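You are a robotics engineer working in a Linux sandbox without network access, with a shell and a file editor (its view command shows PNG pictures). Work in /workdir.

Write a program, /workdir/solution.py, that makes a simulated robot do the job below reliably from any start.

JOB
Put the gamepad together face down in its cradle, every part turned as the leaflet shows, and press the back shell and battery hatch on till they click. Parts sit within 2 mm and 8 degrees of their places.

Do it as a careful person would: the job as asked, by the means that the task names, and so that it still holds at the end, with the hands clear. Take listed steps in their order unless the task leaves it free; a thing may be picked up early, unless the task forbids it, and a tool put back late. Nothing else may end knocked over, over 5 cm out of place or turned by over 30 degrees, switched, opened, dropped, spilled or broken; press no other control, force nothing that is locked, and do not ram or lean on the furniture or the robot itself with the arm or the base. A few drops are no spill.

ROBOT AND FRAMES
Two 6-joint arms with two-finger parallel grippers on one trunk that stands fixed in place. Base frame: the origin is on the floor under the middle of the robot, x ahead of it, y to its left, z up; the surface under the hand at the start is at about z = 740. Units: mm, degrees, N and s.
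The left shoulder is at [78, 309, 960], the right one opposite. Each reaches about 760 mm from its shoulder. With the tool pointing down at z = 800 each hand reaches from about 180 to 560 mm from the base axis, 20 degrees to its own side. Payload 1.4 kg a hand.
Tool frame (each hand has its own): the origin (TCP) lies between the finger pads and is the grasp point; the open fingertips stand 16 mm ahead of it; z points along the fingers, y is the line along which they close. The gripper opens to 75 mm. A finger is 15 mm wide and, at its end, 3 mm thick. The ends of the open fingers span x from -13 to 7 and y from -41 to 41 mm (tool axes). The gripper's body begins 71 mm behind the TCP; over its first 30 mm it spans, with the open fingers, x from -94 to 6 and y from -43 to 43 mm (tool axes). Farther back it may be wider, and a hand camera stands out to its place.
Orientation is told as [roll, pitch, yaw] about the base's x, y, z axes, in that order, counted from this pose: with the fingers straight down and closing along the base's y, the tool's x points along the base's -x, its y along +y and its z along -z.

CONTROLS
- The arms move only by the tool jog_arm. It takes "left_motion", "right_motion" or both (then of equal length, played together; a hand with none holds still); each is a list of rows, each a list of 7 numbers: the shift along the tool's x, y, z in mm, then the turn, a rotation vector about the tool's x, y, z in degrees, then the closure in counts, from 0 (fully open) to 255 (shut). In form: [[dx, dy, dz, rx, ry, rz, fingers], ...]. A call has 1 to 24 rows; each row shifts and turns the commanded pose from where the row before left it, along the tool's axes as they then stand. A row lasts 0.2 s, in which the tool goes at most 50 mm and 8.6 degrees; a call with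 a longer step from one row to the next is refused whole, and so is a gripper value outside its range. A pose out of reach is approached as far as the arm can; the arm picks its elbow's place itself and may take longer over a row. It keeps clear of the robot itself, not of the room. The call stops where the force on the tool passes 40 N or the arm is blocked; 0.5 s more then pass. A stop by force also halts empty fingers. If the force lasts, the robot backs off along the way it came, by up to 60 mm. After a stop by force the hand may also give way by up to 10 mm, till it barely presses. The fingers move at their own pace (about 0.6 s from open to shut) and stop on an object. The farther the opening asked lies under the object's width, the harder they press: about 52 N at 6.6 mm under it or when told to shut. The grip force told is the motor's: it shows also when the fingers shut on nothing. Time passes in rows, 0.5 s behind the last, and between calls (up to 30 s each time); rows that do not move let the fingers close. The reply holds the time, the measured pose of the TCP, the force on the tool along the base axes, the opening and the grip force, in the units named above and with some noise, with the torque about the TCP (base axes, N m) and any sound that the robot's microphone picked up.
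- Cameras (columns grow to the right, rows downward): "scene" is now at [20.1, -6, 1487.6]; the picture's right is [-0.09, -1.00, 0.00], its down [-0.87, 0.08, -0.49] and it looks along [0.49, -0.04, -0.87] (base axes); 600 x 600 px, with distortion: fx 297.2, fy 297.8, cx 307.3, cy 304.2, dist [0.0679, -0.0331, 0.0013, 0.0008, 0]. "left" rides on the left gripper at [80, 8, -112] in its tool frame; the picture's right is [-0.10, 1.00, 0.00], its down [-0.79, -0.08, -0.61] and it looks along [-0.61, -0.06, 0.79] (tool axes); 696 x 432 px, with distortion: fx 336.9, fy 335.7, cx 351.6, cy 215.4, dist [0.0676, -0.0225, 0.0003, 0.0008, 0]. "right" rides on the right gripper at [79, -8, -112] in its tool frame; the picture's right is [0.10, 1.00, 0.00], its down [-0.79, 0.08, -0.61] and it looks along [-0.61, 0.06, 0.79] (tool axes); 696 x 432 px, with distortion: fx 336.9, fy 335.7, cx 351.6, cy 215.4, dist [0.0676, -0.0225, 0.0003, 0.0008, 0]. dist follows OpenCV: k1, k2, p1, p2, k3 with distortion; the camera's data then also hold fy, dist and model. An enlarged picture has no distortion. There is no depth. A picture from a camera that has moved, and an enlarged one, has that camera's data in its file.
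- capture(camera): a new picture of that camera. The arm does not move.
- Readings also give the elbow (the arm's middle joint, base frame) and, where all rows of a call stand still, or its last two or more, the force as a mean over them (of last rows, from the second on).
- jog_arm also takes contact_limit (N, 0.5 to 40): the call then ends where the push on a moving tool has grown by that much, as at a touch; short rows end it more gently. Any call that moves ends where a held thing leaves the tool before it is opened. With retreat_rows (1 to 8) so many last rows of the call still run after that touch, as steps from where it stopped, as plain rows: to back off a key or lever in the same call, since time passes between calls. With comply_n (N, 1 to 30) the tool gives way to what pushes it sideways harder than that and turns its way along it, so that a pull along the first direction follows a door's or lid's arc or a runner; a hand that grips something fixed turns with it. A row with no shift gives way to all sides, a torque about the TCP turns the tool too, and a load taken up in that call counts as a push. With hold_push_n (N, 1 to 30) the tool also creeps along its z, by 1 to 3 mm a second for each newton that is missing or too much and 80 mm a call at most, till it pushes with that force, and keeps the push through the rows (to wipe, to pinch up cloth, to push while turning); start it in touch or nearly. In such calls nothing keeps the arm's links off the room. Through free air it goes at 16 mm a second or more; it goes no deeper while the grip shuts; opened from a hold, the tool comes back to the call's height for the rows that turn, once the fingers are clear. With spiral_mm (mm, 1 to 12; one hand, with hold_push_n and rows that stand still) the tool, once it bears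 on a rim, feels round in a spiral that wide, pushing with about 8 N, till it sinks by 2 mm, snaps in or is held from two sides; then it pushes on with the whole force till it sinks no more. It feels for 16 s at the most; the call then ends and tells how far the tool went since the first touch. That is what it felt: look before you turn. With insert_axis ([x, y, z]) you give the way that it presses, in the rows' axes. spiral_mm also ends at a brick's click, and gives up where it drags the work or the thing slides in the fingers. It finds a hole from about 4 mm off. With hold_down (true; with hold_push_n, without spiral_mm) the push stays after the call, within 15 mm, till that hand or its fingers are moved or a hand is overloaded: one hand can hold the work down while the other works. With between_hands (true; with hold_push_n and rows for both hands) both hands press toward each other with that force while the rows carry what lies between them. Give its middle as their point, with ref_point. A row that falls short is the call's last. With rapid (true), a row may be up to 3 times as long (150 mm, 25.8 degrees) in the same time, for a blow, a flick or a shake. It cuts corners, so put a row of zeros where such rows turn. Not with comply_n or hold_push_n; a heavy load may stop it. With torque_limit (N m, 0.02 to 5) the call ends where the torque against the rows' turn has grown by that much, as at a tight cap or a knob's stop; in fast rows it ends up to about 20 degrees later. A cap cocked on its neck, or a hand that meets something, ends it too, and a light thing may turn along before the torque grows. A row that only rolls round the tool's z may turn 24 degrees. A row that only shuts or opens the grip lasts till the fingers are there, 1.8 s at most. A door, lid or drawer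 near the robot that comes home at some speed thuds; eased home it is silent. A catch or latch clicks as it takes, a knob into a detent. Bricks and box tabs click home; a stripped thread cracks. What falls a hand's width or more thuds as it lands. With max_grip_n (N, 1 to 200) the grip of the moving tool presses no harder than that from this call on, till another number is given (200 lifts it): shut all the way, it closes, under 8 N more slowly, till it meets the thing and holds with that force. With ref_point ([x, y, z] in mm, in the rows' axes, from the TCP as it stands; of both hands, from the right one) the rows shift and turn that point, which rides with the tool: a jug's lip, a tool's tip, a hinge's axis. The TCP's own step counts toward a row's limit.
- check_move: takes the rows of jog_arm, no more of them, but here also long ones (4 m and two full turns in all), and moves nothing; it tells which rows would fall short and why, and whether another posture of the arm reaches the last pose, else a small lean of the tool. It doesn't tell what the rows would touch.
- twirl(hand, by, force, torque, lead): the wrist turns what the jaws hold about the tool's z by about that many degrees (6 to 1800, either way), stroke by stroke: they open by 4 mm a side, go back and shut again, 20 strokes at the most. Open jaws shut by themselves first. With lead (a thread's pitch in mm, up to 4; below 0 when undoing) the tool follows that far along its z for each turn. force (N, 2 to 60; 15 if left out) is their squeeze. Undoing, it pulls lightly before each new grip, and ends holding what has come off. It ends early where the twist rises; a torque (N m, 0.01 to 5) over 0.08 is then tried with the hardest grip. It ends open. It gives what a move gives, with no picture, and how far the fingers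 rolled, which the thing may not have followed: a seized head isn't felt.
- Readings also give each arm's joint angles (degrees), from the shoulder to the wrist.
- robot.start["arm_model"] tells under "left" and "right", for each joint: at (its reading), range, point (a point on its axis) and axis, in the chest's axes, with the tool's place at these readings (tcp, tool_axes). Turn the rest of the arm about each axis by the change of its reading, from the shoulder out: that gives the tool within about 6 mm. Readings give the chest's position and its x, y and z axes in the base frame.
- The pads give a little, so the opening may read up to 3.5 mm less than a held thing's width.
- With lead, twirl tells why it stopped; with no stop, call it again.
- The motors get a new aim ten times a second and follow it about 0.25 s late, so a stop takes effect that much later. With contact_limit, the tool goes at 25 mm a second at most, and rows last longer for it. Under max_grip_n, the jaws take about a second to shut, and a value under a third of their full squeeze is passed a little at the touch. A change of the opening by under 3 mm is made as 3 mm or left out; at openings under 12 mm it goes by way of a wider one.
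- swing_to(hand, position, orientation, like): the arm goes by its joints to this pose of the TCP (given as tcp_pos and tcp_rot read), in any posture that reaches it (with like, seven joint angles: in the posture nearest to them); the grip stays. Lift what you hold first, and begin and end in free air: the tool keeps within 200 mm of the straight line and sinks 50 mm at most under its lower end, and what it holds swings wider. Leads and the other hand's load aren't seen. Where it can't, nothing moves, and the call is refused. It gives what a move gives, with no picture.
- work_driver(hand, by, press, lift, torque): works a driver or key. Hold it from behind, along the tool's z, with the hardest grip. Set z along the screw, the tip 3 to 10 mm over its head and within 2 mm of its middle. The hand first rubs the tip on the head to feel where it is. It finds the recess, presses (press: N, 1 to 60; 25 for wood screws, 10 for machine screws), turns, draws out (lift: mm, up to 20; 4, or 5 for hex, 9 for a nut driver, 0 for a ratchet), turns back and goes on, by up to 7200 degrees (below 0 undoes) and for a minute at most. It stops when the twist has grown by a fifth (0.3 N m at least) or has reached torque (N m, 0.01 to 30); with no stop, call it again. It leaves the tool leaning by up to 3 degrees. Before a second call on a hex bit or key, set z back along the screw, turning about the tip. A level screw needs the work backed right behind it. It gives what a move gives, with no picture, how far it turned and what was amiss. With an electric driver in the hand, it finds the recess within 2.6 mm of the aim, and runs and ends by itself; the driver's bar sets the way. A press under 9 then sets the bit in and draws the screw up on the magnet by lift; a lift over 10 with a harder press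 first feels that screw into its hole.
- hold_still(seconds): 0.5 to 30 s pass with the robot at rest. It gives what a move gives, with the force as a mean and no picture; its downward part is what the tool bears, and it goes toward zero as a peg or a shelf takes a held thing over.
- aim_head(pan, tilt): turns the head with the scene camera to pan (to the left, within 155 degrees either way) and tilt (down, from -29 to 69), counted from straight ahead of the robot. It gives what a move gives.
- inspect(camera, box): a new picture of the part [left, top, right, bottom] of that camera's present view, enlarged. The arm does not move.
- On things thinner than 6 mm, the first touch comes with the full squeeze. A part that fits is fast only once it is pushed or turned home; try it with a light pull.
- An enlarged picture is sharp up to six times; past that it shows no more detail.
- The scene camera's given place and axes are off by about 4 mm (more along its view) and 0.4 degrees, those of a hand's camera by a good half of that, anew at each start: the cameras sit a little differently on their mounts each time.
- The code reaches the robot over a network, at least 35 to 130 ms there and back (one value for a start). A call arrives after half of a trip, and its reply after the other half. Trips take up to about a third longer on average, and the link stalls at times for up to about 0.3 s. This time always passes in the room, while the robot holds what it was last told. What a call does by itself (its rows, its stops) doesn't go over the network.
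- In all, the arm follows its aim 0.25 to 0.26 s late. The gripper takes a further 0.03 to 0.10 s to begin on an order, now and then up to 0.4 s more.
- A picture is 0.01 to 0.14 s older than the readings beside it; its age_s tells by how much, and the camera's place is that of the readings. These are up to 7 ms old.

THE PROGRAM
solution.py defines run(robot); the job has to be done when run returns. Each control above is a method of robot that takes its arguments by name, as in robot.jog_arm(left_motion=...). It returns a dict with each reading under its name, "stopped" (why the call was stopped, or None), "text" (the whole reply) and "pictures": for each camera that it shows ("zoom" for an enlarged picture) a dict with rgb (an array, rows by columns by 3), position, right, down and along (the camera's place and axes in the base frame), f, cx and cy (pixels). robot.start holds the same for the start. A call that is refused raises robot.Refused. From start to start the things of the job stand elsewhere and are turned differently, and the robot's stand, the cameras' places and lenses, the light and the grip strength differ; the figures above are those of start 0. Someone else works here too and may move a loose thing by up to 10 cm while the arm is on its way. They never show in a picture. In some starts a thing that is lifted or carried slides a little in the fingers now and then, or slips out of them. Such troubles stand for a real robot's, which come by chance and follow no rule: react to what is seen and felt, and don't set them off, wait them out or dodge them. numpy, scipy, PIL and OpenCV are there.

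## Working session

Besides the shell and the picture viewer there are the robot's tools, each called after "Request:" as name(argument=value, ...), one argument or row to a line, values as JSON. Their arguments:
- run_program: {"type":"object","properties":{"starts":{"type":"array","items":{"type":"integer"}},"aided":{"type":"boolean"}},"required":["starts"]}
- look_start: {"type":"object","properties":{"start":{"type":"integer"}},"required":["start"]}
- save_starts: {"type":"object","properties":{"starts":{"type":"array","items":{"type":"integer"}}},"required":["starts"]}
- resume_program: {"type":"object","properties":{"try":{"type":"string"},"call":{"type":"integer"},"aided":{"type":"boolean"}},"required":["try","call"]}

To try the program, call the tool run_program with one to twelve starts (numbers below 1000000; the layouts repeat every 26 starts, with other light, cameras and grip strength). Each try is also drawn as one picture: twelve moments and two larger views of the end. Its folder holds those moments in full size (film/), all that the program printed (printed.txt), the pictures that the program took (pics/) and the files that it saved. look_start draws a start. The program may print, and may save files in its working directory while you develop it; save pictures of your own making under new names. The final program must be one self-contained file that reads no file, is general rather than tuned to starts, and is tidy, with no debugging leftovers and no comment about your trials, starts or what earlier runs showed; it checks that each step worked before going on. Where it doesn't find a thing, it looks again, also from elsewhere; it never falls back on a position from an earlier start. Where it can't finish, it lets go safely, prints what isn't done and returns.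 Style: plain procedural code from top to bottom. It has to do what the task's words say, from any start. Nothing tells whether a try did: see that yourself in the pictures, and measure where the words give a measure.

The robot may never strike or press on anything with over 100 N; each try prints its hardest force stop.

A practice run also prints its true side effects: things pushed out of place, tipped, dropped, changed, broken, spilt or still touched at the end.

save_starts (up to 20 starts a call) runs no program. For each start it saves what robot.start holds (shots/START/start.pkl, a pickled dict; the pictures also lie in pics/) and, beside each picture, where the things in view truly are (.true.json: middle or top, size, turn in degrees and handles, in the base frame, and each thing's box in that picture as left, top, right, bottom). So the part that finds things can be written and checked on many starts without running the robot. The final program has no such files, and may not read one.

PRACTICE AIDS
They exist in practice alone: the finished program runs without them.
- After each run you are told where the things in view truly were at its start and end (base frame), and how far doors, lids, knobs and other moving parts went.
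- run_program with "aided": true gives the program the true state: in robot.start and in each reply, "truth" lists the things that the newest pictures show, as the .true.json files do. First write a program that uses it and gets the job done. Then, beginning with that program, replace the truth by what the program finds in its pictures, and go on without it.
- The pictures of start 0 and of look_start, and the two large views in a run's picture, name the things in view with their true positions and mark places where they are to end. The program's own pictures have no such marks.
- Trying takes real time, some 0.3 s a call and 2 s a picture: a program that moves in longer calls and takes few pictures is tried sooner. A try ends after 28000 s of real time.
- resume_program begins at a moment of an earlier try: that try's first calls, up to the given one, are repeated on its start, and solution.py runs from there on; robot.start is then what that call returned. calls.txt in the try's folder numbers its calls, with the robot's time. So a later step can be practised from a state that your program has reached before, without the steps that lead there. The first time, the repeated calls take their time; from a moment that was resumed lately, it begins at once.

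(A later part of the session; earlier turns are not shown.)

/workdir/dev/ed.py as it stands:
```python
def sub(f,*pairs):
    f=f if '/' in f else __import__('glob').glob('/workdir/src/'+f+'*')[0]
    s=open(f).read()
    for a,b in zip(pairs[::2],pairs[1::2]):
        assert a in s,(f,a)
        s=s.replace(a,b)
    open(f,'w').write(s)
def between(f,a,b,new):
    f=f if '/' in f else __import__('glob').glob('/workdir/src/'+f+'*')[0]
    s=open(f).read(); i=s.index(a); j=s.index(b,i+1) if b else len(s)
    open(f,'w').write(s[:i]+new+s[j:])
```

Request:
resume_program(
  try="runs/040_start25",
  call=131,
)

```text
start 25: the program ran to its end; ended at 306 s after 59 calls; force stops 0; side effects: none; picture: runs/041_start25/film.png
truly, at the start (base frame, mm): pad button middle [364.0, 283.0, 757.0], turned 112.0 degrees; pad button middle [684.0, 387.0, 747.0], turned -97.0 degrees; home button middle [546.0, 82.0, 757.0], turned 172.0 degrees; pad button middle [617.0, 361.0, 757.0], turned 60.0 degrees; menu button middle [392.0, 331.0, 757.0], turned -21.0 degrees; large contact pad middle [550.0, 345.0, 759.0], turned -82.0 degrees; shoulder button middle [564.0, 219.0, 756.0], turned -93.0 degrees; rumble motor middle [420.0, -201.0, 758.0], turned -86.0 degrees; menu button middle [612.0, 394.0, 757.0], turned 160.0 degrees; large contact pad middle [550.0, 275.0, 759.0], turned -102.0 degrees; shoulder button middle [539.0, 153.0, 756.0], turned 169.0 degrees; rumble motor middle [379.0, -21.0, 758.0], turned -177.0 degrees; direction pad middle [493.0, 355.0, 757.0], turned -75.0 degrees; small contact pad middle [615.0, 315.0, 759.0], turned -98.0 degrees; gamepad circuit board middle [600.0, 85.0, 760.0], turned -86.0 degrees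; penlight cell middle [450.0, -30.0, 758.0], turned -90.0 degrees
truly, at the end (base frame, mm): pad button middle [473.0, 179.0, 759.0], turned 113.0 degrees; pad button middle [473.0, 153.0, 759.0], turned -134.0 degrees; pad button middle [534.0, 231.0, 757.0], turned 107.0 degrees; home button middle [546.0, 82.0, 757.0], turned 172.0 degrees; pad button middle [485.0, 167.0, 759.0], turned 58.0 degrees; menu button middle [392.0, 331.0, 757.0], turned -21.0 degrees; large contact pad middle [550.0, 345.0, 759.0], turned -82.0 degrees; shoulder button middle [564.0, 219.0, 756.0], turned -93.0 degrees; rumble motor middle [420.0, -201.0, 758.0], turned -86.0 degrees; menu button middle [612.0, 394.0, 757.0], turned 160.0 degrees; large contact pad middle [550.0, 275.0, 759.0], turned -102.0 degrees; shoulder button middle [539.0, 153.0, 756.0], turned 169.0 degrees; rumble motor middle [379.0, -21.0, 758.0], turned -177.0 degrees; direction pad middle [493.0, 355.0, 757.0], turned -75.0 degrees; small contact pad middle [615.0, 315.0, 759.0], turned -98.0 degrees; gamepad circuit board middle [600.0, 85.0, 760.0], turned -86.0 degrees
real 216 cpu 9
```

```bash
cd /workdir; cat runs/041_start25/notes.txt | cut -c1-220 | head -80; cat dev/build.sh; cat dev/r1.py; cat dev/e40.py
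```

```text
c133   flat scores=[0.58] free=0.67 tilt=[0.12 -0.27 0] dz=[0.37] chosen=747.04
c133 examine red button #0 score=0.67 off=[-5.46 -0.86 -1.47 0.06 0.01 -7.88] T=[682.97 392.79 745.6 -0.14 0.26 -5.47] up=[-0 -0 1]
c133 plan red button left False cost=13.80 pick=4.17 lift=0.00 width=13.20 q=[7.59 66.86 58.64 15.68 88.47 0.43] lean=[-39.71 -0.08]
c136   flat scores=[0.38 0.06] free=0.61 tilt=[-0.02 -0.23 0] dz=[1.89 11.9] chosen=747.04
c136 examine red button #1 score=0.61 off=[-0.6 0.73 -0.35 0.11 -0.04 -8.54] T=[682.38 393.53 745.25 -0.01 0.23 -14.01] up=[-0 -0 1]
c136 plan red button left False cost=13.80 pick=4.17 lift=0.00 width=13.20 q=[6.66 67 58.42 16.05 83.67 -5.2] lean=[-39.78 0.08]
c138   step [-0.33 0.61 -3.17 -0.22 0.06 0.05] left=0.26 steps=[0 0.28 0 0 0 0]
c139   step [-2.12 0.58 -5.27 0.01 0.54 0.13] left=0.38 steps=[0 0.5 0 0 0 0.86]
c140   step [-1.95 -0.01 -5.92 -0.51 0.42 0.76] left=0.21 steps=[0 0.56 0 0 0 0]
c141   step [1.82 0.44 3.86 -0.39 -0.46 0.77] left=0.26 steps=[0 -0.38 0 0 0 0]
c142 before closing #2 off=[-1.75 -0.44 -3.82 0.39 0.46 -0.77] gap=27.00
c143 closed 12.00 13.20 force=14.10
c145 held #3 score=0.33 off=[0.08 1.17 -0.1 -0.2 -0.2 0.05] free=0.34 slid=[0.29 1.28 -0.44 -0.66 -0.07 0.1]
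c145 NOT DONE
c145 put down cost=9.56 pose=[381.2 220.81 757.05 -0 -0 -105] lift=0.30 tilt=0
c147 held #4 score=0.27 off=[0.05 1.11 -0.05 -0.16 -0.22 0.03] free=0.29 slid=[0.35 1.5 -0.5 -0.1 -0.53 -0.24]
c147   sink 11.96
c148   sink 0.25
c153   flat scores=[0.66] free=0.69 tilt=[0.14 -1.28 0] dz=[-0.78] chosen=757.06
c153 examine red button #5 score=0.69 off=[-1.38 -2.64 -0.55 -0.34 0.46 5.73] T=[380.7 218.59 757.06 -0.02 0.02 -99.21] up=[0 -0 1]
c153 plan red button left True cost=1.53 pick=0.81 lift=0.60 width=13.20 q=[-14.86 36.26 106.46 38.13 89.95 -3.65] lean=[0.03 -0]
c156   flat scores=[0.52] free=0.57 tilt=[-0.02 -0.93 0] dz=[-1.13] chosen=757.06
c156 examine red button #6 score=0.57 off=[1.62 -0.53 0.01 0 0.01 -1.19] T=[382.32 218.07 757.06 -0.02 0.03 -100.4] up=[-0 -0 1]
c156 plan red button left True cost=1.42 pick=0.70 lift=0.60 width=13.20 q=[-15.01 36.57 105.9 38.38 89.94 -2.61] lean=[0.03 0]
c158   step [0.73 0.39 0.98 0.28 -0.09 0.1] left=0.21 steps=[0 -0.18 0 0 0 0]
c159   step [-1.76 0.57 -2.66 0.33 0.81 -0.12] left=0.19 steps=[0 0.5 0 0 0 0]
c160   step [-1.09 0.38 -0.44 0.25 0.53 -0.12] left=0.34 steps=[0 0.11 0 0.17 0 0]
c161   step [-0.01 0.1 -1.13 0.18 0.24 -0.12] left=0.29 steps=[0 0.19 0 -0.14 0 0]
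c162   step [-1.37 0.46 -0.94 0.28 0.63 -0.12] left=0.34 steps=[0 0.2 0 0.17 0 0]
c163   step [-0.24 0.15 0.67 0.17 0.24 -0.12] left=0.30 steps=[0 -0.1 0 0.14 0 0]
c164   step [1.22 -0.23 -0.12 0.1 -0.05 -0.12] left=0.48 steps=[0 -0.02 0 -0.26 0 0]
c165   step [0.21 0.04 0.07 0.15 0.14 -0.12] left=0.18 steps=[0 -0.03 0 0 0 0]
c166 before closing #7 off=[-0.24 0 -0.07 -0.15 -0.14 0.12] gap=26.80
c167 closed 12.20 13.20 force=12.10
c169 held #8 score=0.28 off=[0.88 1.05 -0.27 -0.22 1.25 -0.01] free=0.29 slid=[1.2 1.14 -0.81 -0.35 1.77 -0.09]
c169 insert red button cost=0.82 lift=0.48 q=[-15.58 51.55 77.42 50.76 88.99 -58.31] slant=33.42
c171 base #9 support=0.72 off=[-0.31 0.97 -0.57 -0.01 0.08 0.08] total=[0.23 0.46 -0.57 -0.01 0.08 -0.02]
c171 held #9 score=0.24 off=[0.64 0.9 -0.05 -0.05 0.6 0.03] free=0.28 slid=[1.56 1.15 -1.43 0.02 1.45 -0.04]
c171 observed [2.27 -1.59 19.78 0.38 -0.85 -0.14]
c173 base #10 support=0.71 off=[-0.34 -0.86 -0.4 -0.01 0.06 -0.04] total=[-0.11 -0.4 -0.4 -0.01 0.06 -0.07]
c173 held #10 score=0.27 off=[0.98 1.02 -0.46 -0.18 1.42 0.02] free=0.29 slid=[1.52 1.17 -1.35 -0.36 2 -0.09]
c173 observed [2.48 0.47 10.64 -0.66 0.09 -0.03]
c173   step [-2.47 -0.38 -3.64 0.66 -0.09 0.03] left=1.13 steps=[0 0.54 0 0 0.38 0.61]
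c174   step [-2.07 0.24 -4.34 0.94 -0.11 0.69] left=0.37 steps=[0 0.61 0 0 0 -0.28]
c175   step [-2.25 0.34 -4.04 0.95 -0.11 0.56] left=0.44 steps=[0 0.57 0 0 0.13 0.42]
c176   step [-1.79 0.85 -4.24 1.15 -0.19 0.9] left=0.42 steps=[0 0.57 0 0 -0.11 0]
c177   step [-1.74 0.61 -4.14 1.1 -0.15 0.93] left=0.29 steps=[0 0.56 0 0 0 0]
c178 base #11 support=0.72 off=[0.02 0.01 0.23 0.03 0.06 -0] total=[-0.09 -0.39 0.23 0.03 0.06 -0.07]
c178 held #11 score=0.25 off=[0.92 1.02 -0.36 -0.17 1.41 0.04] free=0.28 slid=[1.43 1.16 -1.18 -0.49 2.33 0.02]
c178 observed [1.78 -0.45 10.39 -1.13 0.15 -0.94]
c178   step [-1.76 0.59 -3.39 1.13 -0.15 0.94] left=0.31 steps=[0 0.47 0 0 0 0.3]
c179   step [-1.87 0.51 -3.25 1.15 -0.07 1.21] left=0.40 steps=[0 0.46 0 0 0 0.36]
c180   step [-1.74 0.34 -3.25 1.14 -0.07 1.55] left=0.31 steps=[0 0.46 0 0 0 0]
c181 dipped [-0.27 0.38 5.8 -0.99 0.68 -1.54]
c181   sink 5.31
c182   sink 0.80
c183   sink -1.20
c184 base #12 support=0.72 off=[0.35 0.01 -0.49 -0.03 0.02 0.04] total=[0.26 -0.37 -0.49 -0.03 0.02 -0.03]
c184 held #12 score=0.25 off=[0.62 0.89 0.13 -0.07 0.37 0.02] free=0.25 slid=[1.28 1.11 -0.81 -0.31 2.46 0.04]
c184 observed [0.88 0.2 -0.45 -0.34 -0.32 -1.56]
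c188 base #13 support=0.75 off=[-0.11 -0.05 0.93 0.01 -0.09 0.03] total=[0.15 -0.43 0.93 0.01 -0.09 -0]
c188 SEAT red button #13 score=0.71 off=[0.17 -0.17 0 -0.03 -0.01 -0.06] free=0.66 free_off=[-1.56 -1.28 3.73 1.02 0.05 -0.29]
c188 SEATED
c190 final #14
#!/bin/bash
# usage: build.sh [extra.py]  -> solution.py with development hook ; lib.py for offline use
cd /workdir
(echo "import os; os.environ['OMP_NUM_THREADS']=os.environ['OPENBLAS_NUM_THREADS']='1'"; cat src/*.py $1 dev/hook.py) > solution.py
(cat src/*.py; echo "def note(*a,**k): pass") > dev/lib.py
python3 -c "import ast;ast.parse(open('solution.py').read())"
_final = run
def run(robot):
    if not restore():
        _final(robot)
    else:
        try:
            for k, layer in enumerate(LAYERS):
                if pending(layer) or len(PLACED) == sum(map(len, LAYERS[:k + 1])):
                    fit_layer(robot, layer)
        except Failure as why:
            print('FAILED', why)
        withdraw(robot)
    note('final', view=snap(robot, 'scene', STATION['cradle'][:3, 3], 90))
from ed import *
sub('l_handle', '''    if not steer(robot, hand, way_up(hand, HOVER)[-1]):
        rise(robot, hand, 110)
''', '''    rise(robot, hand, HOVER if steer(robot, hand, way_up(hand, HOVER)[-1]) else 110)
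''')
sub('l_handle', '''    """Measure the held part and the shell in one picture. Tells whether both were seen."""
    model, T = ARMS[hand]['held']['kind']['model'], held_pose(hand)
    view = snap(robot, hand, [T[:3, 3], (STATION['shell'] @ seat)[:3, 3]], max(model['radius'] + 6, 22))
    locate_base(view, doubt, [(model, T)])
''', '''    """Measure the held part and the shell in one picture. Tells whether the part was seen. The back shell
    hides too much of the front shell, which then counts as being where it was last seen."""
    model, T = ARMS[hand]['held']['kind']['model'], held_pose(hand)
    view = snap(robot, hand, [T[:3, 3], (STATION['shell'] @ seat)[:3, 3]], max(model['radius'] + 6, 22))
    if ARMS[hand]['held']['name'] != 'back shell':
        locate_base(view, doubt, [(model, T)])
''')
sub('l_handle', '''def examine(robot''', '''def deepened(part, T, view):
    """In a flat view a small error in the arm's height moves a part a long way. Its size then tells better
    whether it lies farther off."""
    sight = (T - view['pose'])[:3, 3] / norm((T - view['pose'])[:3, 3])
    if sight[2] < -0.65:
        return T
    _, P = judge(part['kind'], T, view, belief(10, 10, 10, 0.2, 0.2, 10), surroundings(part), (10, 5, 3, 2.5))
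    return at(*sight * np.clip((P - T)[:3, 3] @ sight, 0, 8)) @ T


def examine(robot''', '''    if score > 0.3:
        T = grounded(part, T, view, score)
''', '''    if score > 0.3 and kind['model']['radius'] < 12 and T[2, 2] > 0.9:
        # From above, a button on its head has the outline of an upright one, but more edges within it.
        other_score, P = recognise(kind, view, [T @ frame(spin(0, 180))], 3, 3, surroundings(part))
        if 1.07 * other_score * coverage(kind['model'], P, view) > score * coverage(kind['model'], T, view):
            note('  inverted', score=score, other=other_score)
            score, T = other_score, P
    if score > 0.3:
        T = deepened(part, grounded(part, T, view, score), view)
''')
sub('i_find', '''def evenly_lit(''', '''def coverage(model, T, view):
    """How well a model accounts for the picture's edges within its outline (0 to 1)."""
    near = np.zeros(view['rgb'].shape[:2], np.uint8)
    columns, rows = np.int32(project(view, carry(T, edge_points(model, T, view, gap=1.5, most=2000)[0]))).T
    near[rows, columns] = 1
    near, edges = widened(near, int(0.35 * pixels_per_mm(view, T[:3, 3])) + 2), (norm(edge_map(view, 1)) - 0.15).clip(0)
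    return np.sqrt((edges * near).sum() / max((edges * (near | silhouettes(view, [(model, T)]))).sum(), 1e-6))


def evenly_lit(''')
```

```bash
cd /workdir; cat src/a_geometry.py src/b_arm.py src/c_shapes.py
```

```text
"""Assemble the gamepad in its cradle, in the leaflet's order.

Parts are found by fitting shape models to the edges in camera pictures. Each arm is first
calibrated on the front shell. Every part is then picked up, measured in the fingers against the
shell, lowered into its place and checked there. Units are mm and degrees; poses are 4x4 matrices.
"""
import contextlib
import functools
import itertools

import cv2
import numpy as np
from scipy.optimize import least_squares
from scipy.spatial import ConvexHull, cKDTree
from scipy.spatial.transform import Rotation


# ---------------------------------------------------------------- geometry

def spin(axis, angle):
    """Rotation (or an array of them) about axis 0, 1 or 2."""
    c, s = np.cos(np.radians(angle)), np.sin(np.radians(angle))
    i, j = (axis + 1) % 3, (axis + 2) % 3
    R = np.zeros(np.shape(angle) + (3, 3))
    R[..., axis, axis], R[..., i, i], R[..., j, j], R[..., i, j], R[..., j, i] = 1, c, c, -s, s
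    return R


def frame(R, p=(0, 0, 0)):
    T = np.zeros(np.shape(R)[:-2] + (4, 4))
    T[..., :3, :3], T[..., :3, 3], T[..., 3, 3] = R, p, 1
    return T


def at(x=0, y=0, z=0, yaw=0):
    return frame(spin(2, yaw), (x, y, z))


def inv(T):
    return np.linalg.inv(T)


def carry(T, points):
    return np.asarray(points, float) @ T[:3, :3].T + T[:3, 3]


def norm(v):
    return np.linalg.norm(v, axis=-1)


def rotation(vector):
    return Rotation.from_rotvec(vector, degrees=True).as_matrix()


def rotvec(R):
    return Rotation.from_matrix(R).as_rotvec(degrees=True)


def shifted(T, change):
    """T moved by change[:3] and turned about its own origin by change[3:], both in world axes."""
    return frame(rotation(change[3:]) @ T[:3, :3], T[:3, 3] + change[:3])


def offset(T, origin):
    """The change that `shifted` needs to make T from origin."""
    return np.r_[T[:3, 3] - origin[:3, 3], rotvec(T[:3, :3] @ origin[:3, :3].T)]


def raised(T, height):
    return at(z=height) @ T


# ---------------------------------------------------------------- arms

SIDE = {'left': 1, 'right': -1}
DOWN = np.diag([-1., 1, -1])
LOWEST = np.array([-148, -88, 16, -88, 2, -118.])
HIGHEST = np.array([148, 118, 175, 88, 178, 118.])
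UPPER_ARM, FOREARM, WRIST_DROP, WRIST_TO_TCP = 264, (245, 0, 60), (0, 0, -74), (-44, 0, -166.3)
ARMS, SOUNDS = {}, []


class Failure(Exception):
    """A step that did not work."""


def chain(hand, q):
    """Tool pose at joint angles q, with a point on each joint's axis and that axis."""
    base = spin(2, q[0])
    first = np.array([60, 300. * SIDE[hand], 960])
    shoulder = first + base @ [20, 0, 0]
    elbow = shoulder + base @ spin(1, q[1]) @ [0, 0, UPPER_ARM]
    fourth = elbow + base @ spin(1, q[1] + q[2] - 90) @ FOREARM
    link = base @ spin(1, q[1] + q[2] + q[3] - 180)
    wrist = fourth + link @ WRIST_DROP
    R = link @ spin(0, 90 - q[4]) @ spin(2, -q[5])
    points = np.array([first, shoulder, elbow, fourth, wrist, wrist])
    axes = np.array([[0, 0, 1], base[:, 1], base[:, 1], base[:, 1], -link[:, 0], -R[:, 2]])
    return frame(R @ DOWN, wrist + R @ WRIST_TO_TCP), points, axes


def forward(hand, q):
    return chain(hand, q)[0]


def inverse(hand, T):
    """Joint angles for a tool pose (or an array of them); NaN where the arm is too short."""
    R = T[..., :3, :3] @ DOWN
    wrist = T[..., :3, 3] - R @ WRIST_TO_TCP - [60, 300 * SIDE[hand], 960]
    pan = np.degrees(np.arctan2(wrist[..., 1], wrist[..., 0]))
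    R = spin(2, -pan) @ R
    lean = np.degrees(np.arctan2(R[..., 0, 2], R[..., 2, 2]))
    R = spin(1, -lean) @ R
    roll = np.degrees(np.arctan2(-R[..., 1, 2], R[..., 2, 2]))
    twist = np.degrees(np.arctan2(R[..., 0, 1], R[..., 0, 0]))
    drop = spin(1, lean) @ WRIST_DROP
    out, up = norm(wrist[..., :2]) - 20 - drop[..., 0], wrist[..., 2] - drop[..., 2]
    fore = norm(FOREARM)
    cosine = (out ** 2 + up ** 2 - UPPER_ARM ** 2 - fore ** 2) / (2 * UPPER_ARM * fore)
    bend = np.arccos(np.where(abs(cosine) < 1, cosine, np.nan))
    shoulder = np.degrees(np.arctan2(out, up) - np.arctan2(fore * np.sin(bend), UPPER_ARM + fore * np.cos(bend)))
    elbow = np.degrees(bend + np.arctan2(FOREARM[2], FOREARM[0]))
    return np.stack([pan, shoulder, elbow, lean + 180 - shoulder - elbow, 90 - roll, twist], -1)


def leeway(q, least_bend=28):
    """Degrees left to the nearest joint limit; negative out of reach. A nearly straight arm is unsteady."""
    return np.nan_to_num(np.minimum(np.minimum(q - LOWEST, HIGHEST - q).min(-1), q[..., 2] - least_bend), nan=-99)


def jacobian(hand, q, point):
    """Shift of a point that rides on the tool, and turn of the tool, per degree of each joint."""
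    _, points, axes = chain(hand, q)
    return np.vstack([np.radians(np.cross(axes, point - points)).T, axes.T])


def load(hand, q):
    """Rough torque of the arm's own weight on each joint, N m."""
    T, points, axes = chain(hand, q)
    centres = np.vstack([points[0], (points[1:4] + points[2:5]) / 2, points[4], carry(T, [-40, 0, -100])])
    masses = np.triu(np.tile([0, 1.47, 0.98, 0.47, 0.4, 0.7], (6, 1)))
    moment = masses @ centres - masses.sum(1)[:, None] * points
    return (axes * np.cross(moment, [0, 0, -9.81e-3])).sum(1)


def tool(point, yaw, pitch):
    """Tool pose with the fingers down, turned by yaw and leaning forward by pitch."""
    return frame(spin(2, yaw) @ spin(1, -pitch) @ DOWN, point)


def told_pose(position, angles):
    return frame(Rotation.from_euler('xyz', angles, degrees=True).as_matrix() @ DOWN, position)


def read_pose(reply, hand):
    return told_pose(reply[hand + '_tcp_pos'], reply[hand + '_tcp_rot'])


def told_camera(picture):
    u, _, vt = np.linalg.svd(np.c_[picture['right'], picture['down'], picture['along']])
    return frame(u @ vt, picture['position'])


# The motors' readings differ from the true pose. The correction holds each joint's offset and its give
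# under load, and a shift and turn of the arm's base and of the tool.
OFFSET, GIVE, BASE, TIP = (slice(k, k + 6) for k in (0, 6, 12, 18))
USUAL_CORRECTION = np.r_[np.zeros(6), 0, 0.038, 0.058, 0.455, 0.95, 0.77, 0, 0, -1.7, 0, -1.07, 0, -1.2, 0, -0.5, 0, -0.1, 0]
CORRECTION_SPREAD = np.r_[0.8, 0.6, 0.5, 2.8, 2.8, 2.8, 0.001, 0.007, 0.02, 0.08, 0.1, 0.1,
                          11, 6, 1.5, 0.25, 0.35, 0.01, 0.5, 0.9, 0.4, 0.15, 0.15, 0.01]
BACKLASH = np.array([0.2, 0, 0, 0, 0.08, 0.08])
SHOULDER = np.eye(6)[1]


def start_arms(robot):
    for hand in SIDE:
        T = read_pose(robot.start, hand)
        ARMS[hand] = dict(aim=T, q=inverse(hand, T), motors=inverse(hand, T), trim=np.tile(-0.4 * SHOULDER, (2, 1)),
                          astray=False, closure=0, opening=robot.start[hand + '_grip_width'], held=None,
                          reply=robot.start, correction=USUAL_CORRECTION,
                          mount=inv(T) @ told_camera(robot.start['pictures'][hand]))


def track(hand, T):
    """Take over a reading of the motors. The joints trail them by their backlash."""
    arm, motors = ARMS[hand], inverse(hand, T)
    if not np.isnan(motors).any():
        arm.update(motors=motors, q=np.clip(arm['q'], motors - BACKLASH, motors + BACKLASH))


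def ends(hand, correction):
    """The correction's transforms at the arm's base and at the tool."""
    foot = at(60, 300 * SIDE[hand], 960)
    return shifted(foot, correction[BASE]) @ inv(foot), shifted(at(), correction[TIP])


def corrected(hand, q, correction):
    base, tip = ends(hand, correction)
    return base @ forward(hand, q + correction[OFFSET] + correction[GIVE] * load(hand, q)) @ tip


def tool_pose(hand):
    return corrected(hand, ARMS[hand]['q'], ARMS[hand]['correction'])


def joints_for(hand, T):
    """Joint angles that bring the tool truly to T (or to an array of poses), but for the load."""
    correction = ARMS[hand]['correction']
    base, tip = ends(hand, correction)
    return inverse(hand, inv(base) @ T @ inv(tip)) - correction[OFFSET]


def exact_joints(hand, T):
    q = joints_for(hand, T)
    if leeway(q, 0) < 0:
        raise Failure('a pose is out of reach')
    give = ARMS[hand]['correction'][GIVE]
    return q - give * load(hand, q - give * load(hand, q))


def take_reply(hand, reply):
    """Note where a move has ended. Tells whether it ran as told; if not, the commanded poses of both
    hands are in doubt."""
    track(hand, read_pose(reply, hand))
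    ARMS[hand].update(reply=reply, opening=reply[hand + '_grip_width'])
    SOUNDS.extend(line for line in reply['text'].splitlines() if line.startswith('heard'))
    if reply['stopped'] or 'out of reach' in reply['text']:
        for side, arm in ARMS.items():
            arm.update(aim=read_pose(reply, side), astray=True)
        return False
    return True


def command(robot, hand, aims, **options):
    """Send joint commands as rows, rounded as the robot rounds them. Tells whether all of them ran."""
    arm = ARMS[hand]
    for first in range(0, len(aims), 24):
        rows = []
        for q in aims[first:first + 24]:
            step = inv(arm['aim']) @ forward(hand, np.clip(q, LOWEST, HIGHEST))
            shift, turn = step[:3, 3].round(1), rotvec(step[:3, :3]).round(2)
            arm['aim'] = arm['aim'] @ frame(rotation(turn), shift)
            rows.append([*shift.tolist(), *turn.tolist(), arm['closure']])
        try:
            reply = robot.jog_arm(**{hand + '_motion': rows}, **options)
        except robot.Refused:
            arm.update(aim=read_pose(arm['reply'], hand), astray=True)
            return False
        if not take_reply(hand, reply):
            return False
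    return True


def steer(robot, hand, q):
    """Go to joint angles close by with an absolute command, which makes the commanded pose known again.
    Tells whether the robot did so."""
    arm, T = ARMS[hand], forward(hand, q + ARMS[hand]['trim'].mean(0))
    position, angles = T[:3, 3].round(1), Rotation.from_matrix(T[:3, :3] @ DOWN).as_euler('xyz', degrees=True).round(2)
    try:
        reply = robot.swing_to(hand=hand, position=position.tolist(), orientation=angles.tolist(),
                               like=list(arm['reply'][hand + '_joint angles']))
    except robot.Refused:
        return False
    arm.update(aim=told_pose(position, angles), astray=False)
    return take_reply(hand, reply)


def in_rows(hand, aims):
    """Fill in commands so that no step is longer than a row may be."""
    rows = []
    for last, q in zip(aims, aims[1:]):
        change = offset(forward(hand, q), forward(hand, last))
        count = int(max(norm(change[:3]) / 47, norm(change[3:]) / 8.1)) + 1
        rows += list(np.linspace(last, q, count + 1)[1:])
    return rows


def lead(hand, q, way):
    """How far each joint's command must be ahead of it to move it that way (+1 or -1)."""
    friction = np.array([0.3, 0.42, 0.6, 0.4, 0.62, 0.5]) + [0, 0.09, 0, 0.15, 0, 0] * abs(load(hand, q))
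    return way * (friction + BACKLASH) + np.where(way > 0, *ARMS[hand]['trim'])


def follow(robot, hand, path, learn=False):
    """Go through a list of joint angles and end gently. A joint that moves is led by its friction; one
    that does not is commanded to the middle of its friction, so that it stays put."""
    arm = ARMS[hand]
    if arm['astray']:
        steer(robot, hand, arm['motors'])
    reached = turned = arm['q']
    aims, aim, way = [inverse(hand, arm['aim'])], arm['motors'] + arm['trim'].mean(0), np.zeros(6)
    for q in path:
        step = q - reached
        moved = (abs(step) > 0.05) | (way * step > 0)
        turned = np.where(moved & (way * step < 0), reached, turned)
        way, reached = np.where(moved, np.sign(step), way), np.where(moved, q, reached)
        ahead = np.maximum(way * (q + lead(hand, q, way)), way * aims[-1] + 0.7 * abs(step))
        aim = np.where(moved, way * ahead, aim)
        aims.append(aim)
    aims[-1:] = [aims[-2] + (aim - aims[-2]) * share for share in (0.5, 0.85, 1, 1)]
    arm['q'] = turned
    if not command(robot, hand, in_rows(hand, aims)):
        raise Failure('the arm was stopped')
    if learn:
        miss = np.clip(path[-1] - arm['q'], -0.5, 0.5) * (way * (arm['q'] - turned) > 0.6)
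        arm['trim'] += 0.15 * miss * [way > 0, way < 0]


def straight(hand, goals, pace):
    """Joint angles that take the tool in straight lines through poses, `pace` mm a row."""
    path, T = [], tool_pose(hand)
    for goal in goals:
        change = offset(goal, T)
        count = int(max(norm(change[:3]) / pace, norm(change[3:]) / 5)) + 1
        path += [exact_joints(hand, shifted(T, change * k / count)) for k in range(1, count + 1)]
        T = goal
    return path


def glide(robot, hand, goals, pace, learn=False):
    follow(robot, hand, straight(hand, goals, pace), learn)


def fine_step(hand, goal, local, weights):
    """The joint steps that take a point on the tool to its place at a goal close by. They use the
    shoulder and as few other joints as will do, since each joint that starts to slip adds scatter."""
    arm, T = ARMS[hand], tool_pose(hand)
    point, correction = carry(T, local), arm['correction']
    J = jacobian(hand, arm['q'] + correction[OFFSET], carry(inv(ends(hand, correction)[0]), point)) * weights[:, None]
    wish = np.r_[carry(goal, local) - point, offset(goal, T)[3:]] * weights
    scatter = 0.03 + (J ** 2).sum(0) * np.array([0.15, 0, 0.11, 0.08, 0.08, 0.1]) ** 2
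    options = []
    for used in itertools.product((0, 1), (1,), *[(0, 1)] * 4):
        K = J * used
        steps = np.linalg.solve(K.T @ K + 0.01 * np.eye(6), K.T @ wish)
        options.append((((wish - K @ steps) ** 2).sum() + scatter @ used + 0.01 * steps @ steps, steps))
    note('  step', wish / weights, left=np.sqrt(options[0][0]), steps=min(options, key=lambda option: option[0])[1])
    return min(options, key=lambda option: option[0])[1]


def line_up(robot, hand, goal, local, weights, tries=5):
    """Nudge the arm till its shoulder alone can finish a small move. Gives the shoulder's step for that."""
    steps = fine_step(hand, goal, local, weights)
    while tries and abs(steps * (1 - SHOULDER)).max() > 0.05:
        follow(robot, hand, [ARMS[hand]['q'] + steps * (1 - SHOULDER)])
        steps, tries = fine_step(hand, goal, local, weights), tries - 1
    return steps[1]


def dip(robot, hand, angle):
    """Move by the shoulder alone, which keeps the tool on an exact arc."""
    follow(robot, hand, list(ARMS[hand]['q'] + np.linspace(0, angle * SHOULDER, int(abs(angle) / 0.25) + 2)[1:]))


def arc_step(hand, T, height):
    """The shoulder's step that lifts the tool by a height from a pose."""
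    return -np.degrees(height / norm(T[:2, 3] - [80, 300 * SIDE[hand]])) * SHOULDER


def on_arc(hand, T, height):
    """The pose that is so much higher than T on the shoulder's arc."""
    return corrected(hand, exact_joints(hand, T) + arc_step(hand, T, height), ARMS[hand]['correction'])


def way_up(hand, height):
    """Joint angles that lift the tool straight up as far as the arm reaches, and from there by the shoulder."""
    T = tool_pose(hand)
    reach = max(h for h in np.linspace(0, height, 7) if h == 0 or leeway(joints_for(hand, raised(T, h)), 25) > 0)
    path = straight(hand, [raised(T, min(reach, height / 6)), raised(T, reach)], 12) if reach else [ARMS[hand]['q']]
    return path + [path[-1] + arc_step(hand, T, h) for h in np.arange(6, height - reach + 5, 6)]


def rise(robot, hand, height):
    follow(robot, hand, way_up(hand, height))


def set_fingers(robot, hand, opening, rows=1, **options):
    ARMS[hand]['closure'] = int(np.clip(round(255 * (1 - opening / 75)), 0, 255))
    command(robot, hand, [inverse(hand, ARMS[hand]['aim'])] * rows, **options)


# ---------------------------------------------------------------- shape models

def level(outline, z):
    return np.c_[outline, np.full(len(outline), float(z))]


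def circle(x, y, radius, count=32):
    angles = np.arange(count) * 2 * np.pi / count
    return np.c_[x + radius * np.cos(angles), y + radius * np.sin(angles)]


def rectangle(x, y, length, width, radius=0):
    arc = np.linspace(0, np.pi / 2, 5 if radius else 1)
    corners = [np.c_[x + i * (length / 2 - radius) + radius * np.cos(arc + k * np.pi / 2),
                     y + j * (width / 2 - radius) + radius * np.sin(arc + k * np.pi / 2)]
               for k, (i, j) in enumerate(((1, 1), (-1, 1), (-1, -1), (1, -1)))]
    return np.vstack(corners)


def cross(x, y, reach, half):
    arm = np.array([(half, -half), (reach, -half), (reach, half)])
    return np.vstack([arm @ spin(2, 90 * k)[:2, :2].T for k in range(4)]) + [x, y]


def inset(outline, distance):
    along = np.roll(outline, -1, 0) - outline
    normal = along[:, ::-1] * [-1, 1] / norm(along)[:, None]
    mitre = normal + np.roll(normal, 1, 0)
    return outline + distance * mitre / (mitre * normal).sum(1)[:, None]


def solid(points, colour=None, drawn=True):
    """A convex piece. An edge is: its ends, its two faces' normals, whether it is a crease (0.5 for
    a bevel, which looks like one from afar), and how deep it lies in a hole."""
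    points = np.asarray(points, float)
    hull, edges = ConvexHull(points), []
    for i, (corners, neighbours) in enumerate(zip(hull.simplices, hull.neighbors)):
        for k, j in enumerate(neighbours):
            a, b = hull.equations[i, :3], hull.equations[j, :3]
            if drawn and i < j and a @ b < 0.99999:
                ends = points[[corners[k - 1], corners[k - 2]]]
                near = hull.equations[(hull.equations[:, :3] @ ends.T + hull.equations[:, 3:]).min(1) > -0.65, :3]
                across = near[abs(near @ (ends[1] - ends[0])) < 0.05 * norm(ends[1] - ends[0])]
                edges.append(np.r_[ends.ravel(), a, b, max(a @ b < 0.6, 0.5 * ((across @ across.T).min() < 0.3)), 0])
    unique = np.unique(hull.equations.round(3), axis=0, return_index=True)[1]
    return dict(points=points[hull.vertices], planes=hull.equations[unique], edges=np.reshape(edges, (-1, 14)),
                faces=points[hull.simplices], normals=hull.equations[:, :3], colour=colour)


def prism(outline, bottom, top, colour=None, drawn=True):
    return solid(np.vstack([level(outline, bottom), level(outline, top)]), colour, drawn)


def lathe(x, y, profile, count=32):
    return np.vstack([level(circle(x, y, radius, count), z) for radius, z in profile])


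def block(centre, size, radius=0):
    """The corners of a box, with its edges rounded by radius."""
    steps = np.radians([0, 30, 60, 90] if radius > 1 else [0, 45, 90] if radius else [0])
    arc = [(np.cos(a) * np.cos(b), np.sin(a) * np.cos(b), np.sin(b)) for a in steps for b in steps]
    signs = np.array(list(itertools.product((1, -1), repeat=3)))
    return ((np.array(size) / 2 - radius + radius * np.array(arc)) * signs[:, None]).reshape(-1, 3) + centre


def loft(rings):
    """The edges of a body that is given by its outlines from the bottom to the top."""
    rings = np.array(rings)
    ahead = np.roll(rings, -1, 1)
    normals = np.cross(ahead[:-1] - rings[:-1], rings[1:] - rings[:-1])
    up = np.tile([0., 0, 1], (1, rings.shape[1], 1))
    normals = np.vstack([-up, normals / norm(normals)[..., None], up])
    level_edges = np.dstack([rings, ahead, normals[:-1], normals[1:]])
    rising_edges = np.dstack([rings[:-1], rings[1:], normals[1:-1], np.roll(normals[1:-1], 1, 1)])
    edges = np.vstack([level_edges, rising_edges]).reshape(-1, 12)
    return np.c_[edges, (edges[:, 6:9] * edges[:, 9:]).sum(1) < 0.6, np.zeros(len(edges))]


def line(points, normal=(0, 0, 1), closed=True, sunk=0):
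    """Edges drawn on a face."""
    edges = np.c_[points, np.roll(points, -1, 0), np.tile(np.r_[normal, normal, 1, sunk], (len(points), 1))]
    return edges if closed else edges[:-1]


def ring(x, y, radius, z, up=1):
    return line(level(circle(x, y, radius, 16), z), (0, 0, up))


def surface(piece, spacing):
    """Points spread over a convex piece, with their normals."""
    points, normals = [], []
    for (a, b, c), normal in zip(piece['faces'], piece['normals']):
        count = int(1.5 * max(norm(a - b), norm(b - c), norm(c - a)) / spacing) + 1
        i, j = np.triu_indices(count + 1)
        points.append(a + np.outer(i, b - a) / count + np.outer(j - i, c - a) / count)
        normals.append(np.tile(normal, (len(i), 1)))
    points, normals = np.vstack([piece['points']] + points), np.vstack([0 * piece['points']] + normals)
    kept = np.unique(np.c_[points / spacing, 0.7 * normals[:, 2]].round(), axis=0, return_index=True)[1]
    return points[kept], normals[kept]


def shape(solids, lines=(), holes=()):
    points = np.vstack([s['points'] for s in solids])
    return dict(solids=solids, points=points, edges=np.vstack([s['edges'] for s in solids] + list(lines)),
                holes=[np.float32(hole) for hole in holes], planes=np.vstack([s['planes'] for s in solids]),
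                first=np.cumsum([0] + [len(s['planes']) for s in solids[:-1]]), radius=norm(points).max())


def hidden(model, points, eye, shrink=0.12):
    """Which points the model hides from the eye."""
    planes = np.float32(model['planes'])
    a = np.float32(points) @ planes[:, :3].T + planes[:, 3] + np.float32(shrink)
    b = planes[:, :3] @ np.float32(eye) + planes[:, 3] + np.float32(shrink)
    crossing = a / (a - b + np.float32(1e-9))
    enters = np.maximum.reduceat(np.where(a > 0, np.where(b > 0, 2, crossing), 0), model['first'], axis=1)
    leaves = np.minimum.reduceat(np.where((a <= 0) & (b > 0), crossing, 1), model['first'], axis=1)
    return (enters < leaves).any(1)
```

```bash
cd /workdir; cat src/d1_hand.py src/d2_shell.py src/e_parts.py | cut -c1-200
```

```text
def finger(side):
    """A finger's pieces in the tool's frame, with its inner face at y = 0."""
    tip = [(7, 0, 15.55), (7, 2.17, 16), (7, 2.98, 14.94), (-4.1, 0, 15.55), (-4.1, 2.17, 16), (-5.1, 2.98, 14.94)]
    knee = [(7, 0, -11.9), (7, 7.71, -11.9), (-28.35, 0, -11.9), (-28.35, 4, -11.9)]
    root = [(7, 0, -45.3), (7, 21.5, -45.3), (-70, 0, -45.3), (-70, 6, -45.3)]
    heel = [(7, 0, -66), (7, 30, -66), (-94, 0, -66), (-94, 8, -66)]
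    return [np.array(piece) * [1, side, 1] for piece in (tip + knee, knee + root, root + heel)]


@functools.lru_cache(maxsize=500)
def gripper(opening):
    fingers = [solid(piece + [0, side * opening / 2, 0]) for side in (1, -1) for piece in finger(side)]
    model = shape(fingers + [prism(rectangle(-44, 0, 102, 90), -130, -64)])
    heights = model['edges'][:, [2, 5]]
    upright = (np.ptp(heights, axis=1) > 0.1) & (heights.min(1) > -46)
    model['edges'] = model['edges'][upright | (heights.min(1) > 14)]
    model['edges'][:, 12] = 0
    return model


def hand_points():
    """Points on the hand for clearance checks: close together on the fingertips, farther apart on the
    rest. The fourth column tells which way a point goes as the fingers open."""
    tips, rest = [], []
    for side in (1, -1):
        pieces = [solid(piece) for piece in finger(side)]
        fine, coarse = surface(pieces[0], 2.2)[0], np.vstack([surface(piece, 11)[0] for piece in pieces])
        tips.append(np.insert(fine[fine[:, 2] > -6], 3, side, axis=1))
        rest.append(np.insert(coarse[coarse[:, 2] < -10], 3, side, axis=1))
    camera = carry(frame(spin(1, -37.6), (87, 0, -121)), block((0, 0, 0), (24, 40, 24)))
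    for piece, spacing in ((block((-44, 0, -80), (102, 90, 30)), 25), (block((-44, 0, -102.5), (102, 128, 45)), 25),
                           (block((-44, 0, -150), (60, 60, 110)), 40), (block((-80, 0, -60), (30, 90, 14)), 25),
                           (block((40, 0, -120), (80, 24, 10)), 16), (camera, 14)):
        rest.append(np.insert(surface(solid(piece), spacing)[0], 3, 0, axis=1))
    return np.float32(np.vstack(tips)), np.float32(np.vstack(rest))


TIP_POINTS, BODY_POINTS = hand_points()
PINCH, SIGHT = np.array([2, 0, 12.5]), np.array([-0.53, 0, 0.848])


# The front shell's frame: x toward the shoulder buttons, y to the left, z up from its inner face.
HALF_OUTLINE = np.array([
    (32.1, 26), (32, 45), (31.9, 56), (29.8, 64), (27.4, 67.9), (23.4, 72.6), (18.4, 75.5), (10.7, 78.1), (2, 79.8),
    (-12, 81.3), (-24, 82.4), (-33, 82.9), (-42, 82.7), (-54, 81.5), (-60.6, 79.5), (-67.1, 75.3), (-69.8, 71.3),
    (-71.4, 64.5), (-71.1, 60), (-68.3, 53.4), (-64.5, 49.5), (-57, 45.5), (-50, 42.2), (-41, 38.2), (-37, 35),
    (-34.1, 29.9), (-33.1, 22.5)])
OUTLINE = np.vstack([HALF_OUTLINE, HALF_OUTLINE[::-1] * [1, -1]])
BUTTON_HOLES = [(13, 46), (0, 59), (0, 33), (-13, 46)]
PINS = [(15, 61, 1.6, 12), (-15, 31, 1.6, 12), (10, 16, 1.6, 12), (27.5, 41, 1.6, 10), (-24.5, 30, 2, 18.4)]


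def front_shell(walls=True):
    holes = [circle(x, y, 5.45) for x, y in BUTTON_HOLES + [(9, 0)]]
    holes += [rectangle(-6, 11, 5.5, 12.55), rectangle(-6, -11, 5.5, 12.55), cross(0, -46, 13.26, 4.58)]
    lines = [line(level(hole, 0)) for hole in holes] + [line(level(hole, -3), sunk=3) for hole in holes]
    lines += [line(level(circle(x, y, radius), 0)) for x, y in BUTTON_HOLES for radius in (6.77, 7.54)]
    solids, lip, inner = [], inset(OUTLINE, 2.43), inset(OUTLINE, 3.95)
    for i in range(len(OUTLINE)):
        k = [i, (i + 1) % len(OUTLINE)]
        if OUTLINE[k, 0].min() > 31 and OUTLINE[k, 1].prod() > 0:
            continue
        solids += [prism(np.vstack([OUTLINE[k], inner[k]]), -3, 9, drawn=False),
                   prism(np.vstack([lip[k], inner[k]]), 8, 11.45, drawn=False)]
        if walls:
            rims = ((OUTLINE, 9), (lip, 9), (lip, 11.45), (inner, 11.45), (inner, 0))
            lines += [line(level(rim[k], z), closed=False) for rim, z in rims]
    for side in (1, -1):
        for x, y, radius, height in PINS:
            profile = [(radius, -0.5), (radius, height - 2), (0.6, height)]
            solids.append(solid(lathe(x, side * y, profile, 12), drawn=walls))
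        a, b = rectangle(-43, side * 63, 18.7, 18.7), rectangle(-43, side * 63, 21.6, 21.6)
        solids += [prism(np.vstack([a[[i, i - 1]], b[[i, i - 1]]]), -0.5, 4, drawn=False) for i in range(4)]
        lines += [line(level(rim, z)) for rim, z in ((a, 0), (b, 0), (b, 4))]
    model = shape(solids, lines, holes)
    model['edges'] = model['edges'][model['edges'][:, [2, 5]].max(1) != -0.5]
    return model


SHELL, SHELL_HOLES = front_shell(), front_shell(walls=False)


# ---------------------------------------------------------------- the parts

# Each part's frame has the front shell's axes when the part is in its place.
COLOURS = dict(mat=(70, 110, 95), yellow=(200, 173, 38), green=(52, 110, 55), red=(156, 50, 45), purple=(90, 62, 123),
               white=(195, 197, 180), grey=(118, 123, 121), black=(52, 55, 53), pink=(180, 134, 144),
               blue=(130, 168, 190), slate=(52, 55, 57), board=(30, 73, 48), navy=(36, 46, 70), gold=(122, 102, 42),
               ochre=(160, 133, 32), label=(86, 88, 84))
BAY, BACK_TOP = -2, 12.4


def button(colour):
    return shape([solid(lathe(0, 0, [(3.47, -7.05), (5.2, -5), (5.2, 1)]), colour),
                  solid(lathe(0, 0, [(6.6, 0), (6.6, 6.45), (6.05, 7)]), colour)])


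def menu_button():
    return shape([solid(block((0, 0, -1.55), (4.9, 11.9, 9.1), 1.28), 'grey'),
                  solid(block((0, 0, 3.4), (8.95, 14.97, 6.8), 0.7), 'grey')])


def direction_pad(disc_drawn=True):
    arms = [solid(block((0, 0, -2), size, 1.29), 'black') for size in ((25.8, 8.65, 10), (8.65, 25.8, 10))]
    return shape(arms + [solid(lathe(0, 0, [(15.47, 0), (15.47, 6.4), (14.85, 7)]), 'black', disc_drawn)])


def shoulder_button():
    return shape([prism(rectangle(-2, 0, 8.04, 26, 0.87), -6.48, 6.48, 'black'),
                  solid(block((3.9, 0, 0), (3.8, 25.7, 12.7), 1.6), 'black')],
                 [ring(-3, 0, 2.04, 6.48), ring(-3, 0, 2.04, -6.48, -1)])


def contact_pad(outline, colour, holes, dots, radius):
    return shape([prism(outline, -2.5, 2.5, colour)], [ring(x, y, radius, 2.5) for x, y in dots] +
                 [ring(x, y, 2.11, 2.5 * up, up) for x, y in holes for up in (1, -1)])


def motor():
    weight, disc = block((-13.26, 0, 2.4), (5.44, 12, 6.65), 2.44), lathe(0, 0, [(7, 8), (7, 9.35)], 20)
    return shape([solid(block((0, 0, 0), (18.1, 18.04, 15.9), 2.7), 'black'), solid(weight, 'gold'),
                  solid(disc @ spin(1, 90).T, 'label'), prism(rectangle(0, 0, 12.04, 12.04), 7, 8, 'label')])


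def circuit_board():
    board = prism(rectangle(0, 0, 50, 128, 3.3), -1.6, 0, 'board')
    board['edges'] = board['edges'][board['edges'][:, [2, 5]].min(1) == 0]
    tops = ((-21.95, 0, 6, 23.8, 3.7, 'white'), (20.85, 0, 7, 17.7, 3.2, None), (0, 0, 13.9, 13.9, 1.55, 'black'),
            (3, -35, 13.95, 18, 1.9, None))
    return shape([board] + [prism(rectangle(*top[:4]), -0.5, *top[4:]) for top in tops],
                 [ring(-20.5, y, 2.38, 0) for y in (30, -30)])


def wall(length, thickness, bottom, eaves, ridge):
    """The corners of a gabled wall that runs along y."""
    profile = [(side * x, z) for side in (1, -1) for x, z in ((thickness / 2, bottom), (thickness / 2, eaves), (0.1, ridge))]
    return np.array([(x, end * length / 2, z) for x, z in profile for end in (1, -1)])


def back_shell():
    rings = [level(inset(OUTLINE, step), z) for step, z in ((0.15, 0), (0.15, 9.2), (1, 11.2), (2.3, BACK_TOP))]
    x, y = OUTLINE.T
    solids = [solid(np.vstack([r[some] for r in rings]), 'slate', drawn=False)
              for some in (x > -33.5, (y > 37) & (x < 5), (y < -37) & (x < 5))]
    solids.append(solid(carry(at(BAY), wall(51.2, 2.7, BACK_TOP, 19, 19.6))))
    lines = [loft(rings)]
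    for side in (1, -1):
        solids += [solid(carry(at(BAY + side * 17.6), wall(53, 2.1, BACK_TOP, 19.4, 20.5))),
                   solid(carry(at(BAY, side * 26.6, 0, 90), wall(37.3, 2.1, BACK_TOP, 19.4, 20.5)))]
        lines += [line(level(cross(BAY + side * 8.9, -side * 18.35, 3.62, 0.97), BACK_TOP + 0.15)),
                  line(level(rectangle(BAY + side * 8.9, side * 18.35, 1.94, 7.24), BACK_TOP + 0.15))]
    return shape(solids, lines)


def cell():
    profiles = (([(6.3, -24.46), (7.08, -23.7), (7.08, 9.44)], 'navy'), ([(2.7, 23), (2.7, 25.25)], None),
                ([(7.08, 9.44), (7.08, 23.7), (6.3, 24.46)], 'ochre'))
    return shape([solid(lathe(0, 0, profile) @ spin(0, -90).T, colour) for profile, colour in profiles])


def hatch():
    body = np.vstack([level(rectangle(0, 0, 41.9 - bevel, 59.9 - bevel), z) for bevel, z in ((0, -8.4), (0, 7.95), (0.9, 8.4))])
    return shape([solid(body, 'slate')], [line(level(rectangle(0, y, 20, 1.36), 8.6)) for y in (-6, -2, 2, 6)])


def turns(axis, count):
    return spin(axis, np.arange(count) * 360 / count)


def distinct(rotations, symmetries):
    """Leave out the rotations after which a symmetric part looks the same."""
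    kept = {}
    for R in np.reshape(rotations, (-1, 3, 3)):
        kept.setdefault(min(tuple(same.round(2).ravel()) for same in R @ symmetries), R)
    return np.array(list(kept.values()))


def grip(centre, axes, width, slack=2.5, cost=0):
    """Ways to pinch a part: where, along which axis, how wide it is there, how much higher the pinch
    may lie, and how unwelcome it is."""
    return [np.r_[centre, axis, width, slack, cost] for axis in axes]


def kind(model, colour, grips, symmetries, rests, entry, drop, lever, force=12, proud=0, crown=None):
    """entry: height over its place at which the part meets its guides; drop: from how high it may be
    let go; lever: distance of the guides from its middle; rests: the axes on which it can stand."""
    grips = np.array(grips)
    closing = grips[:, 3:6]
    across = np.cross(closing, [0.36, 0.48, 0.8])
    across = np.where(abs(closing[:, 2:]) < 0.5, np.cross(closing, [0, 0, 1]), across)
    across /= norm(across)[:, None]
    R = np.stack([across, closing, np.cross(across, closing)], -1)[:, None] @ turns(1, 72)
    standing = dict(zip(('+z', '-z', '+y', '-y', '+x', '-x'), [*spin(0, [0, 180, 90, -90]), *spin(1, [-90, 90])]))
    lies = distinct([turns(2, 24) @ standing[up] for up in rests.split()], symmetries)
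    tumbled = distinct([turns(2, 24) @ spin(0, tilt) @ R for tilt in (45, 90, 135) for R in turns(2, 8)], symmetries)
    spacing = max(2, model['radius'] / 9)
    skin = [(*surface(piece, spacing), piece['colour']) for piece in model['solids']]
    grasps = frame(R, grips[:, None, :3] - R @ PINCH).reshape(-1, 4, 4)
    weights = np.array([10, 10, 10, 1])
    tree = cKDTree((grasps * weights).reshape(-1, 16))
    twins = np.array([tree.query((S @ grasps * weights).reshape(-1, 16))[1] for S in frame(symmetries)])
    width, slack, cost = np.repeat(grips[:, 6:], 72, axis=0).T
    return dict(model=model, colour=colour, grasps=grasps, twins=twins, width=width, slack=slack, cost=cost,
                symmetries=frame(symmetries), lies=lies, tumbled=tumbled, entry=entry, drop=drop, lever=lever,
                force=force, proud=proud, crown=crown, skin=np.vstack([s[0] for s in skin]), normals=np.vstack([s[1] for s in skin]),
                tints=np.vstack([np.tile(COLOURS.get(s[2], (0, 0, 0)), (len(s[0]), 1)) for s in skin]))


def catalogue():
    x, y, z = ([axis, -axis] for axis in np.eye(3))
    round_, one, all_ways = turns(2, 24)[:, 0], turns(2, 1), '+z -z +y -y +x -x'
    corners, dots = list(itertools.product((15, -15), repeat=2)), [(13, 0), (-13, 0), (0, 13), (0, -13)]
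    large = contact_pad(rectangle(0, 0, 40, 40, 7), 'pink', corners, dots, 3.2)
    small = contact_pad(rectangle(0, 0, 29, 42, 4), 'blue', [(8.5, 16), (8.5, -16)],
                        [(7.5, 0), (-7.5, 11), (-7.5, -11)], 2.8)
    board_grips = sum((grip((0, k, 0.3), x, 50, 1, abs(k) / 20) for k in (0, 20, -20)), [])
    kinds = {
        'back shell': kind(back_shell(), 'slate', grip((BAY, 0, 17), x, 37.3, 1.5) + grip((BAY, 0, 17), y, 55.3, 1.5),
                           one, '+z', 3, 0, 70, 30, 2, (BAY - 8.9, 0, BACK_TOP)),
        'circuit board': kind(circuit_board(), 'board', board_grips + grip((-22, 0, 3), y, 23.8, 2, 1.5),
                              one, '+z', 6.5, 2, 35, 20),
        'hatch': kind(hatch(), 'slate', grip((0, 0, 3), x, 41.9, 3) + grip((0, 0, 3), y, 59.9, 3),
                      turns(2, 2), '+z', 8, 0, 30, 20, 2, (0, 0, 8.6)),
        'large pad': kind(large, 'pink', grip((0, 0, 0), x + y, 40, 2), turns(2, 4), '+z -z', 5, 1.5, 21, 8),
        'small pad': kind(small, 'blue', grip((0, 0, 0), x, 29, 2) + grip((0, 0, 0), y, 42, 2),
                          one, '+z -z', 5, 1.5, 18, 8),
        'cell': kind(cell(), 'navy', grip((0, 0, 0), turns(1, 24)[:, 0], 14.2, 1.5) + grip((0, 0.4, 0), y, 49.7, 3, 0.5),
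                     turns(1, 24), '+z +y', 7.5, 4, 20),
        'direction pad': kind(direction_pad(), 'black', grip((0, 0, 3.5), round_, 31), turns(2, 4), '+z -z', 7.1, 3, 13),
        'shoulder button': kind(shoulder_button(), 'black', grip((0, 0, 0), x, 11.8, 5) + grip((-1, 0, 0), y, 26, 5),
                                turns(0, 2), all_ways, 10, 4, 10),
        'motor': kind(motor(), 'black', grip((0, 0, 1), y, 18, 4) + grip((0, 0, 0), z, 16, 4) +
                      grip((-3.2, 0, 2), x, 25.7, 2, 3), one, '+z -z +y -y -x', 4, 1.5, 9),
        'menu button': kind(menu_button(), 'grey', grip((0, 0, 3.4), x, 9) + grip((0, 0, 3.4), y, 15) +
                            grip((0, 0, 0.35), z, 12.9, 1.5, 2), turns(2, 2), all_ways, 6.1, 2.5, 6)}
    for colour in ('yellow', 'green', 'red', 'purple', 'white'):
        kinds[colour + ' button'] = kind(button(colour), colour, grip((0, 0, 3.5), round_, 13.2) + grip((0, 0, 0), z, 14, 1, 3),
                                         turns(2, 24), '+z -z +y', 7, 3, 0)
    # The direction pad's cross shows under its disc only in a slanting view.
    pad = kinds['direction pad']
    pad['cost'] = pad['cost'] + 20 * np.maximum(abs(pad['grasps'][:, 2, :3] @ SIGHT) - 0.62, 0)
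    return kinds


KINDS, CROSS = catalogue(), direction_pad(disc_drawn=False)

# The parts and their places in the leaflet's order. Each layer is checked before the next one covers it.
LAYERS = [[('yellow button', at(13, 46)), ('green button', at(0, 59)), ('red button', at(0, 33)),
           ('purple button', at(-13, 46)), ('menu button', at(-6, 11)), ('menu button', at(-6, -11)),
           ('white button', at(9, 0)), ('direction pad', at(0, -46)),
           ('shoulder button', at(30.5, 41, 6.5)), ('shoulder button', at(30.5, -41, 6.5))],
          [('large pad', at(0, 46, 9.5)), ('large pad', at(0, -46, 9.5)), ('small pad', at(1.5, 0, 9.5)),
           ('motor', at(-43, 63, 8)), ('motor', at(-43, -63, 8))],
          [('circuit board', at(-4, 0, 13.6))],
          [('back shell', at(0, 0, 9))],
          [('cell', at(BAY + 8.9, 0.4, 9 + BACK_TOP + 7.1, 180)), ('cell', at(BAY - 8.9, -0.4, 9 + BACK_TOP + 7.1))],
          [('hatch', at(BAY, 0, 9 + BACK_TOP + 8.4))]]
STEPS = sum(LAYERS, [])
```

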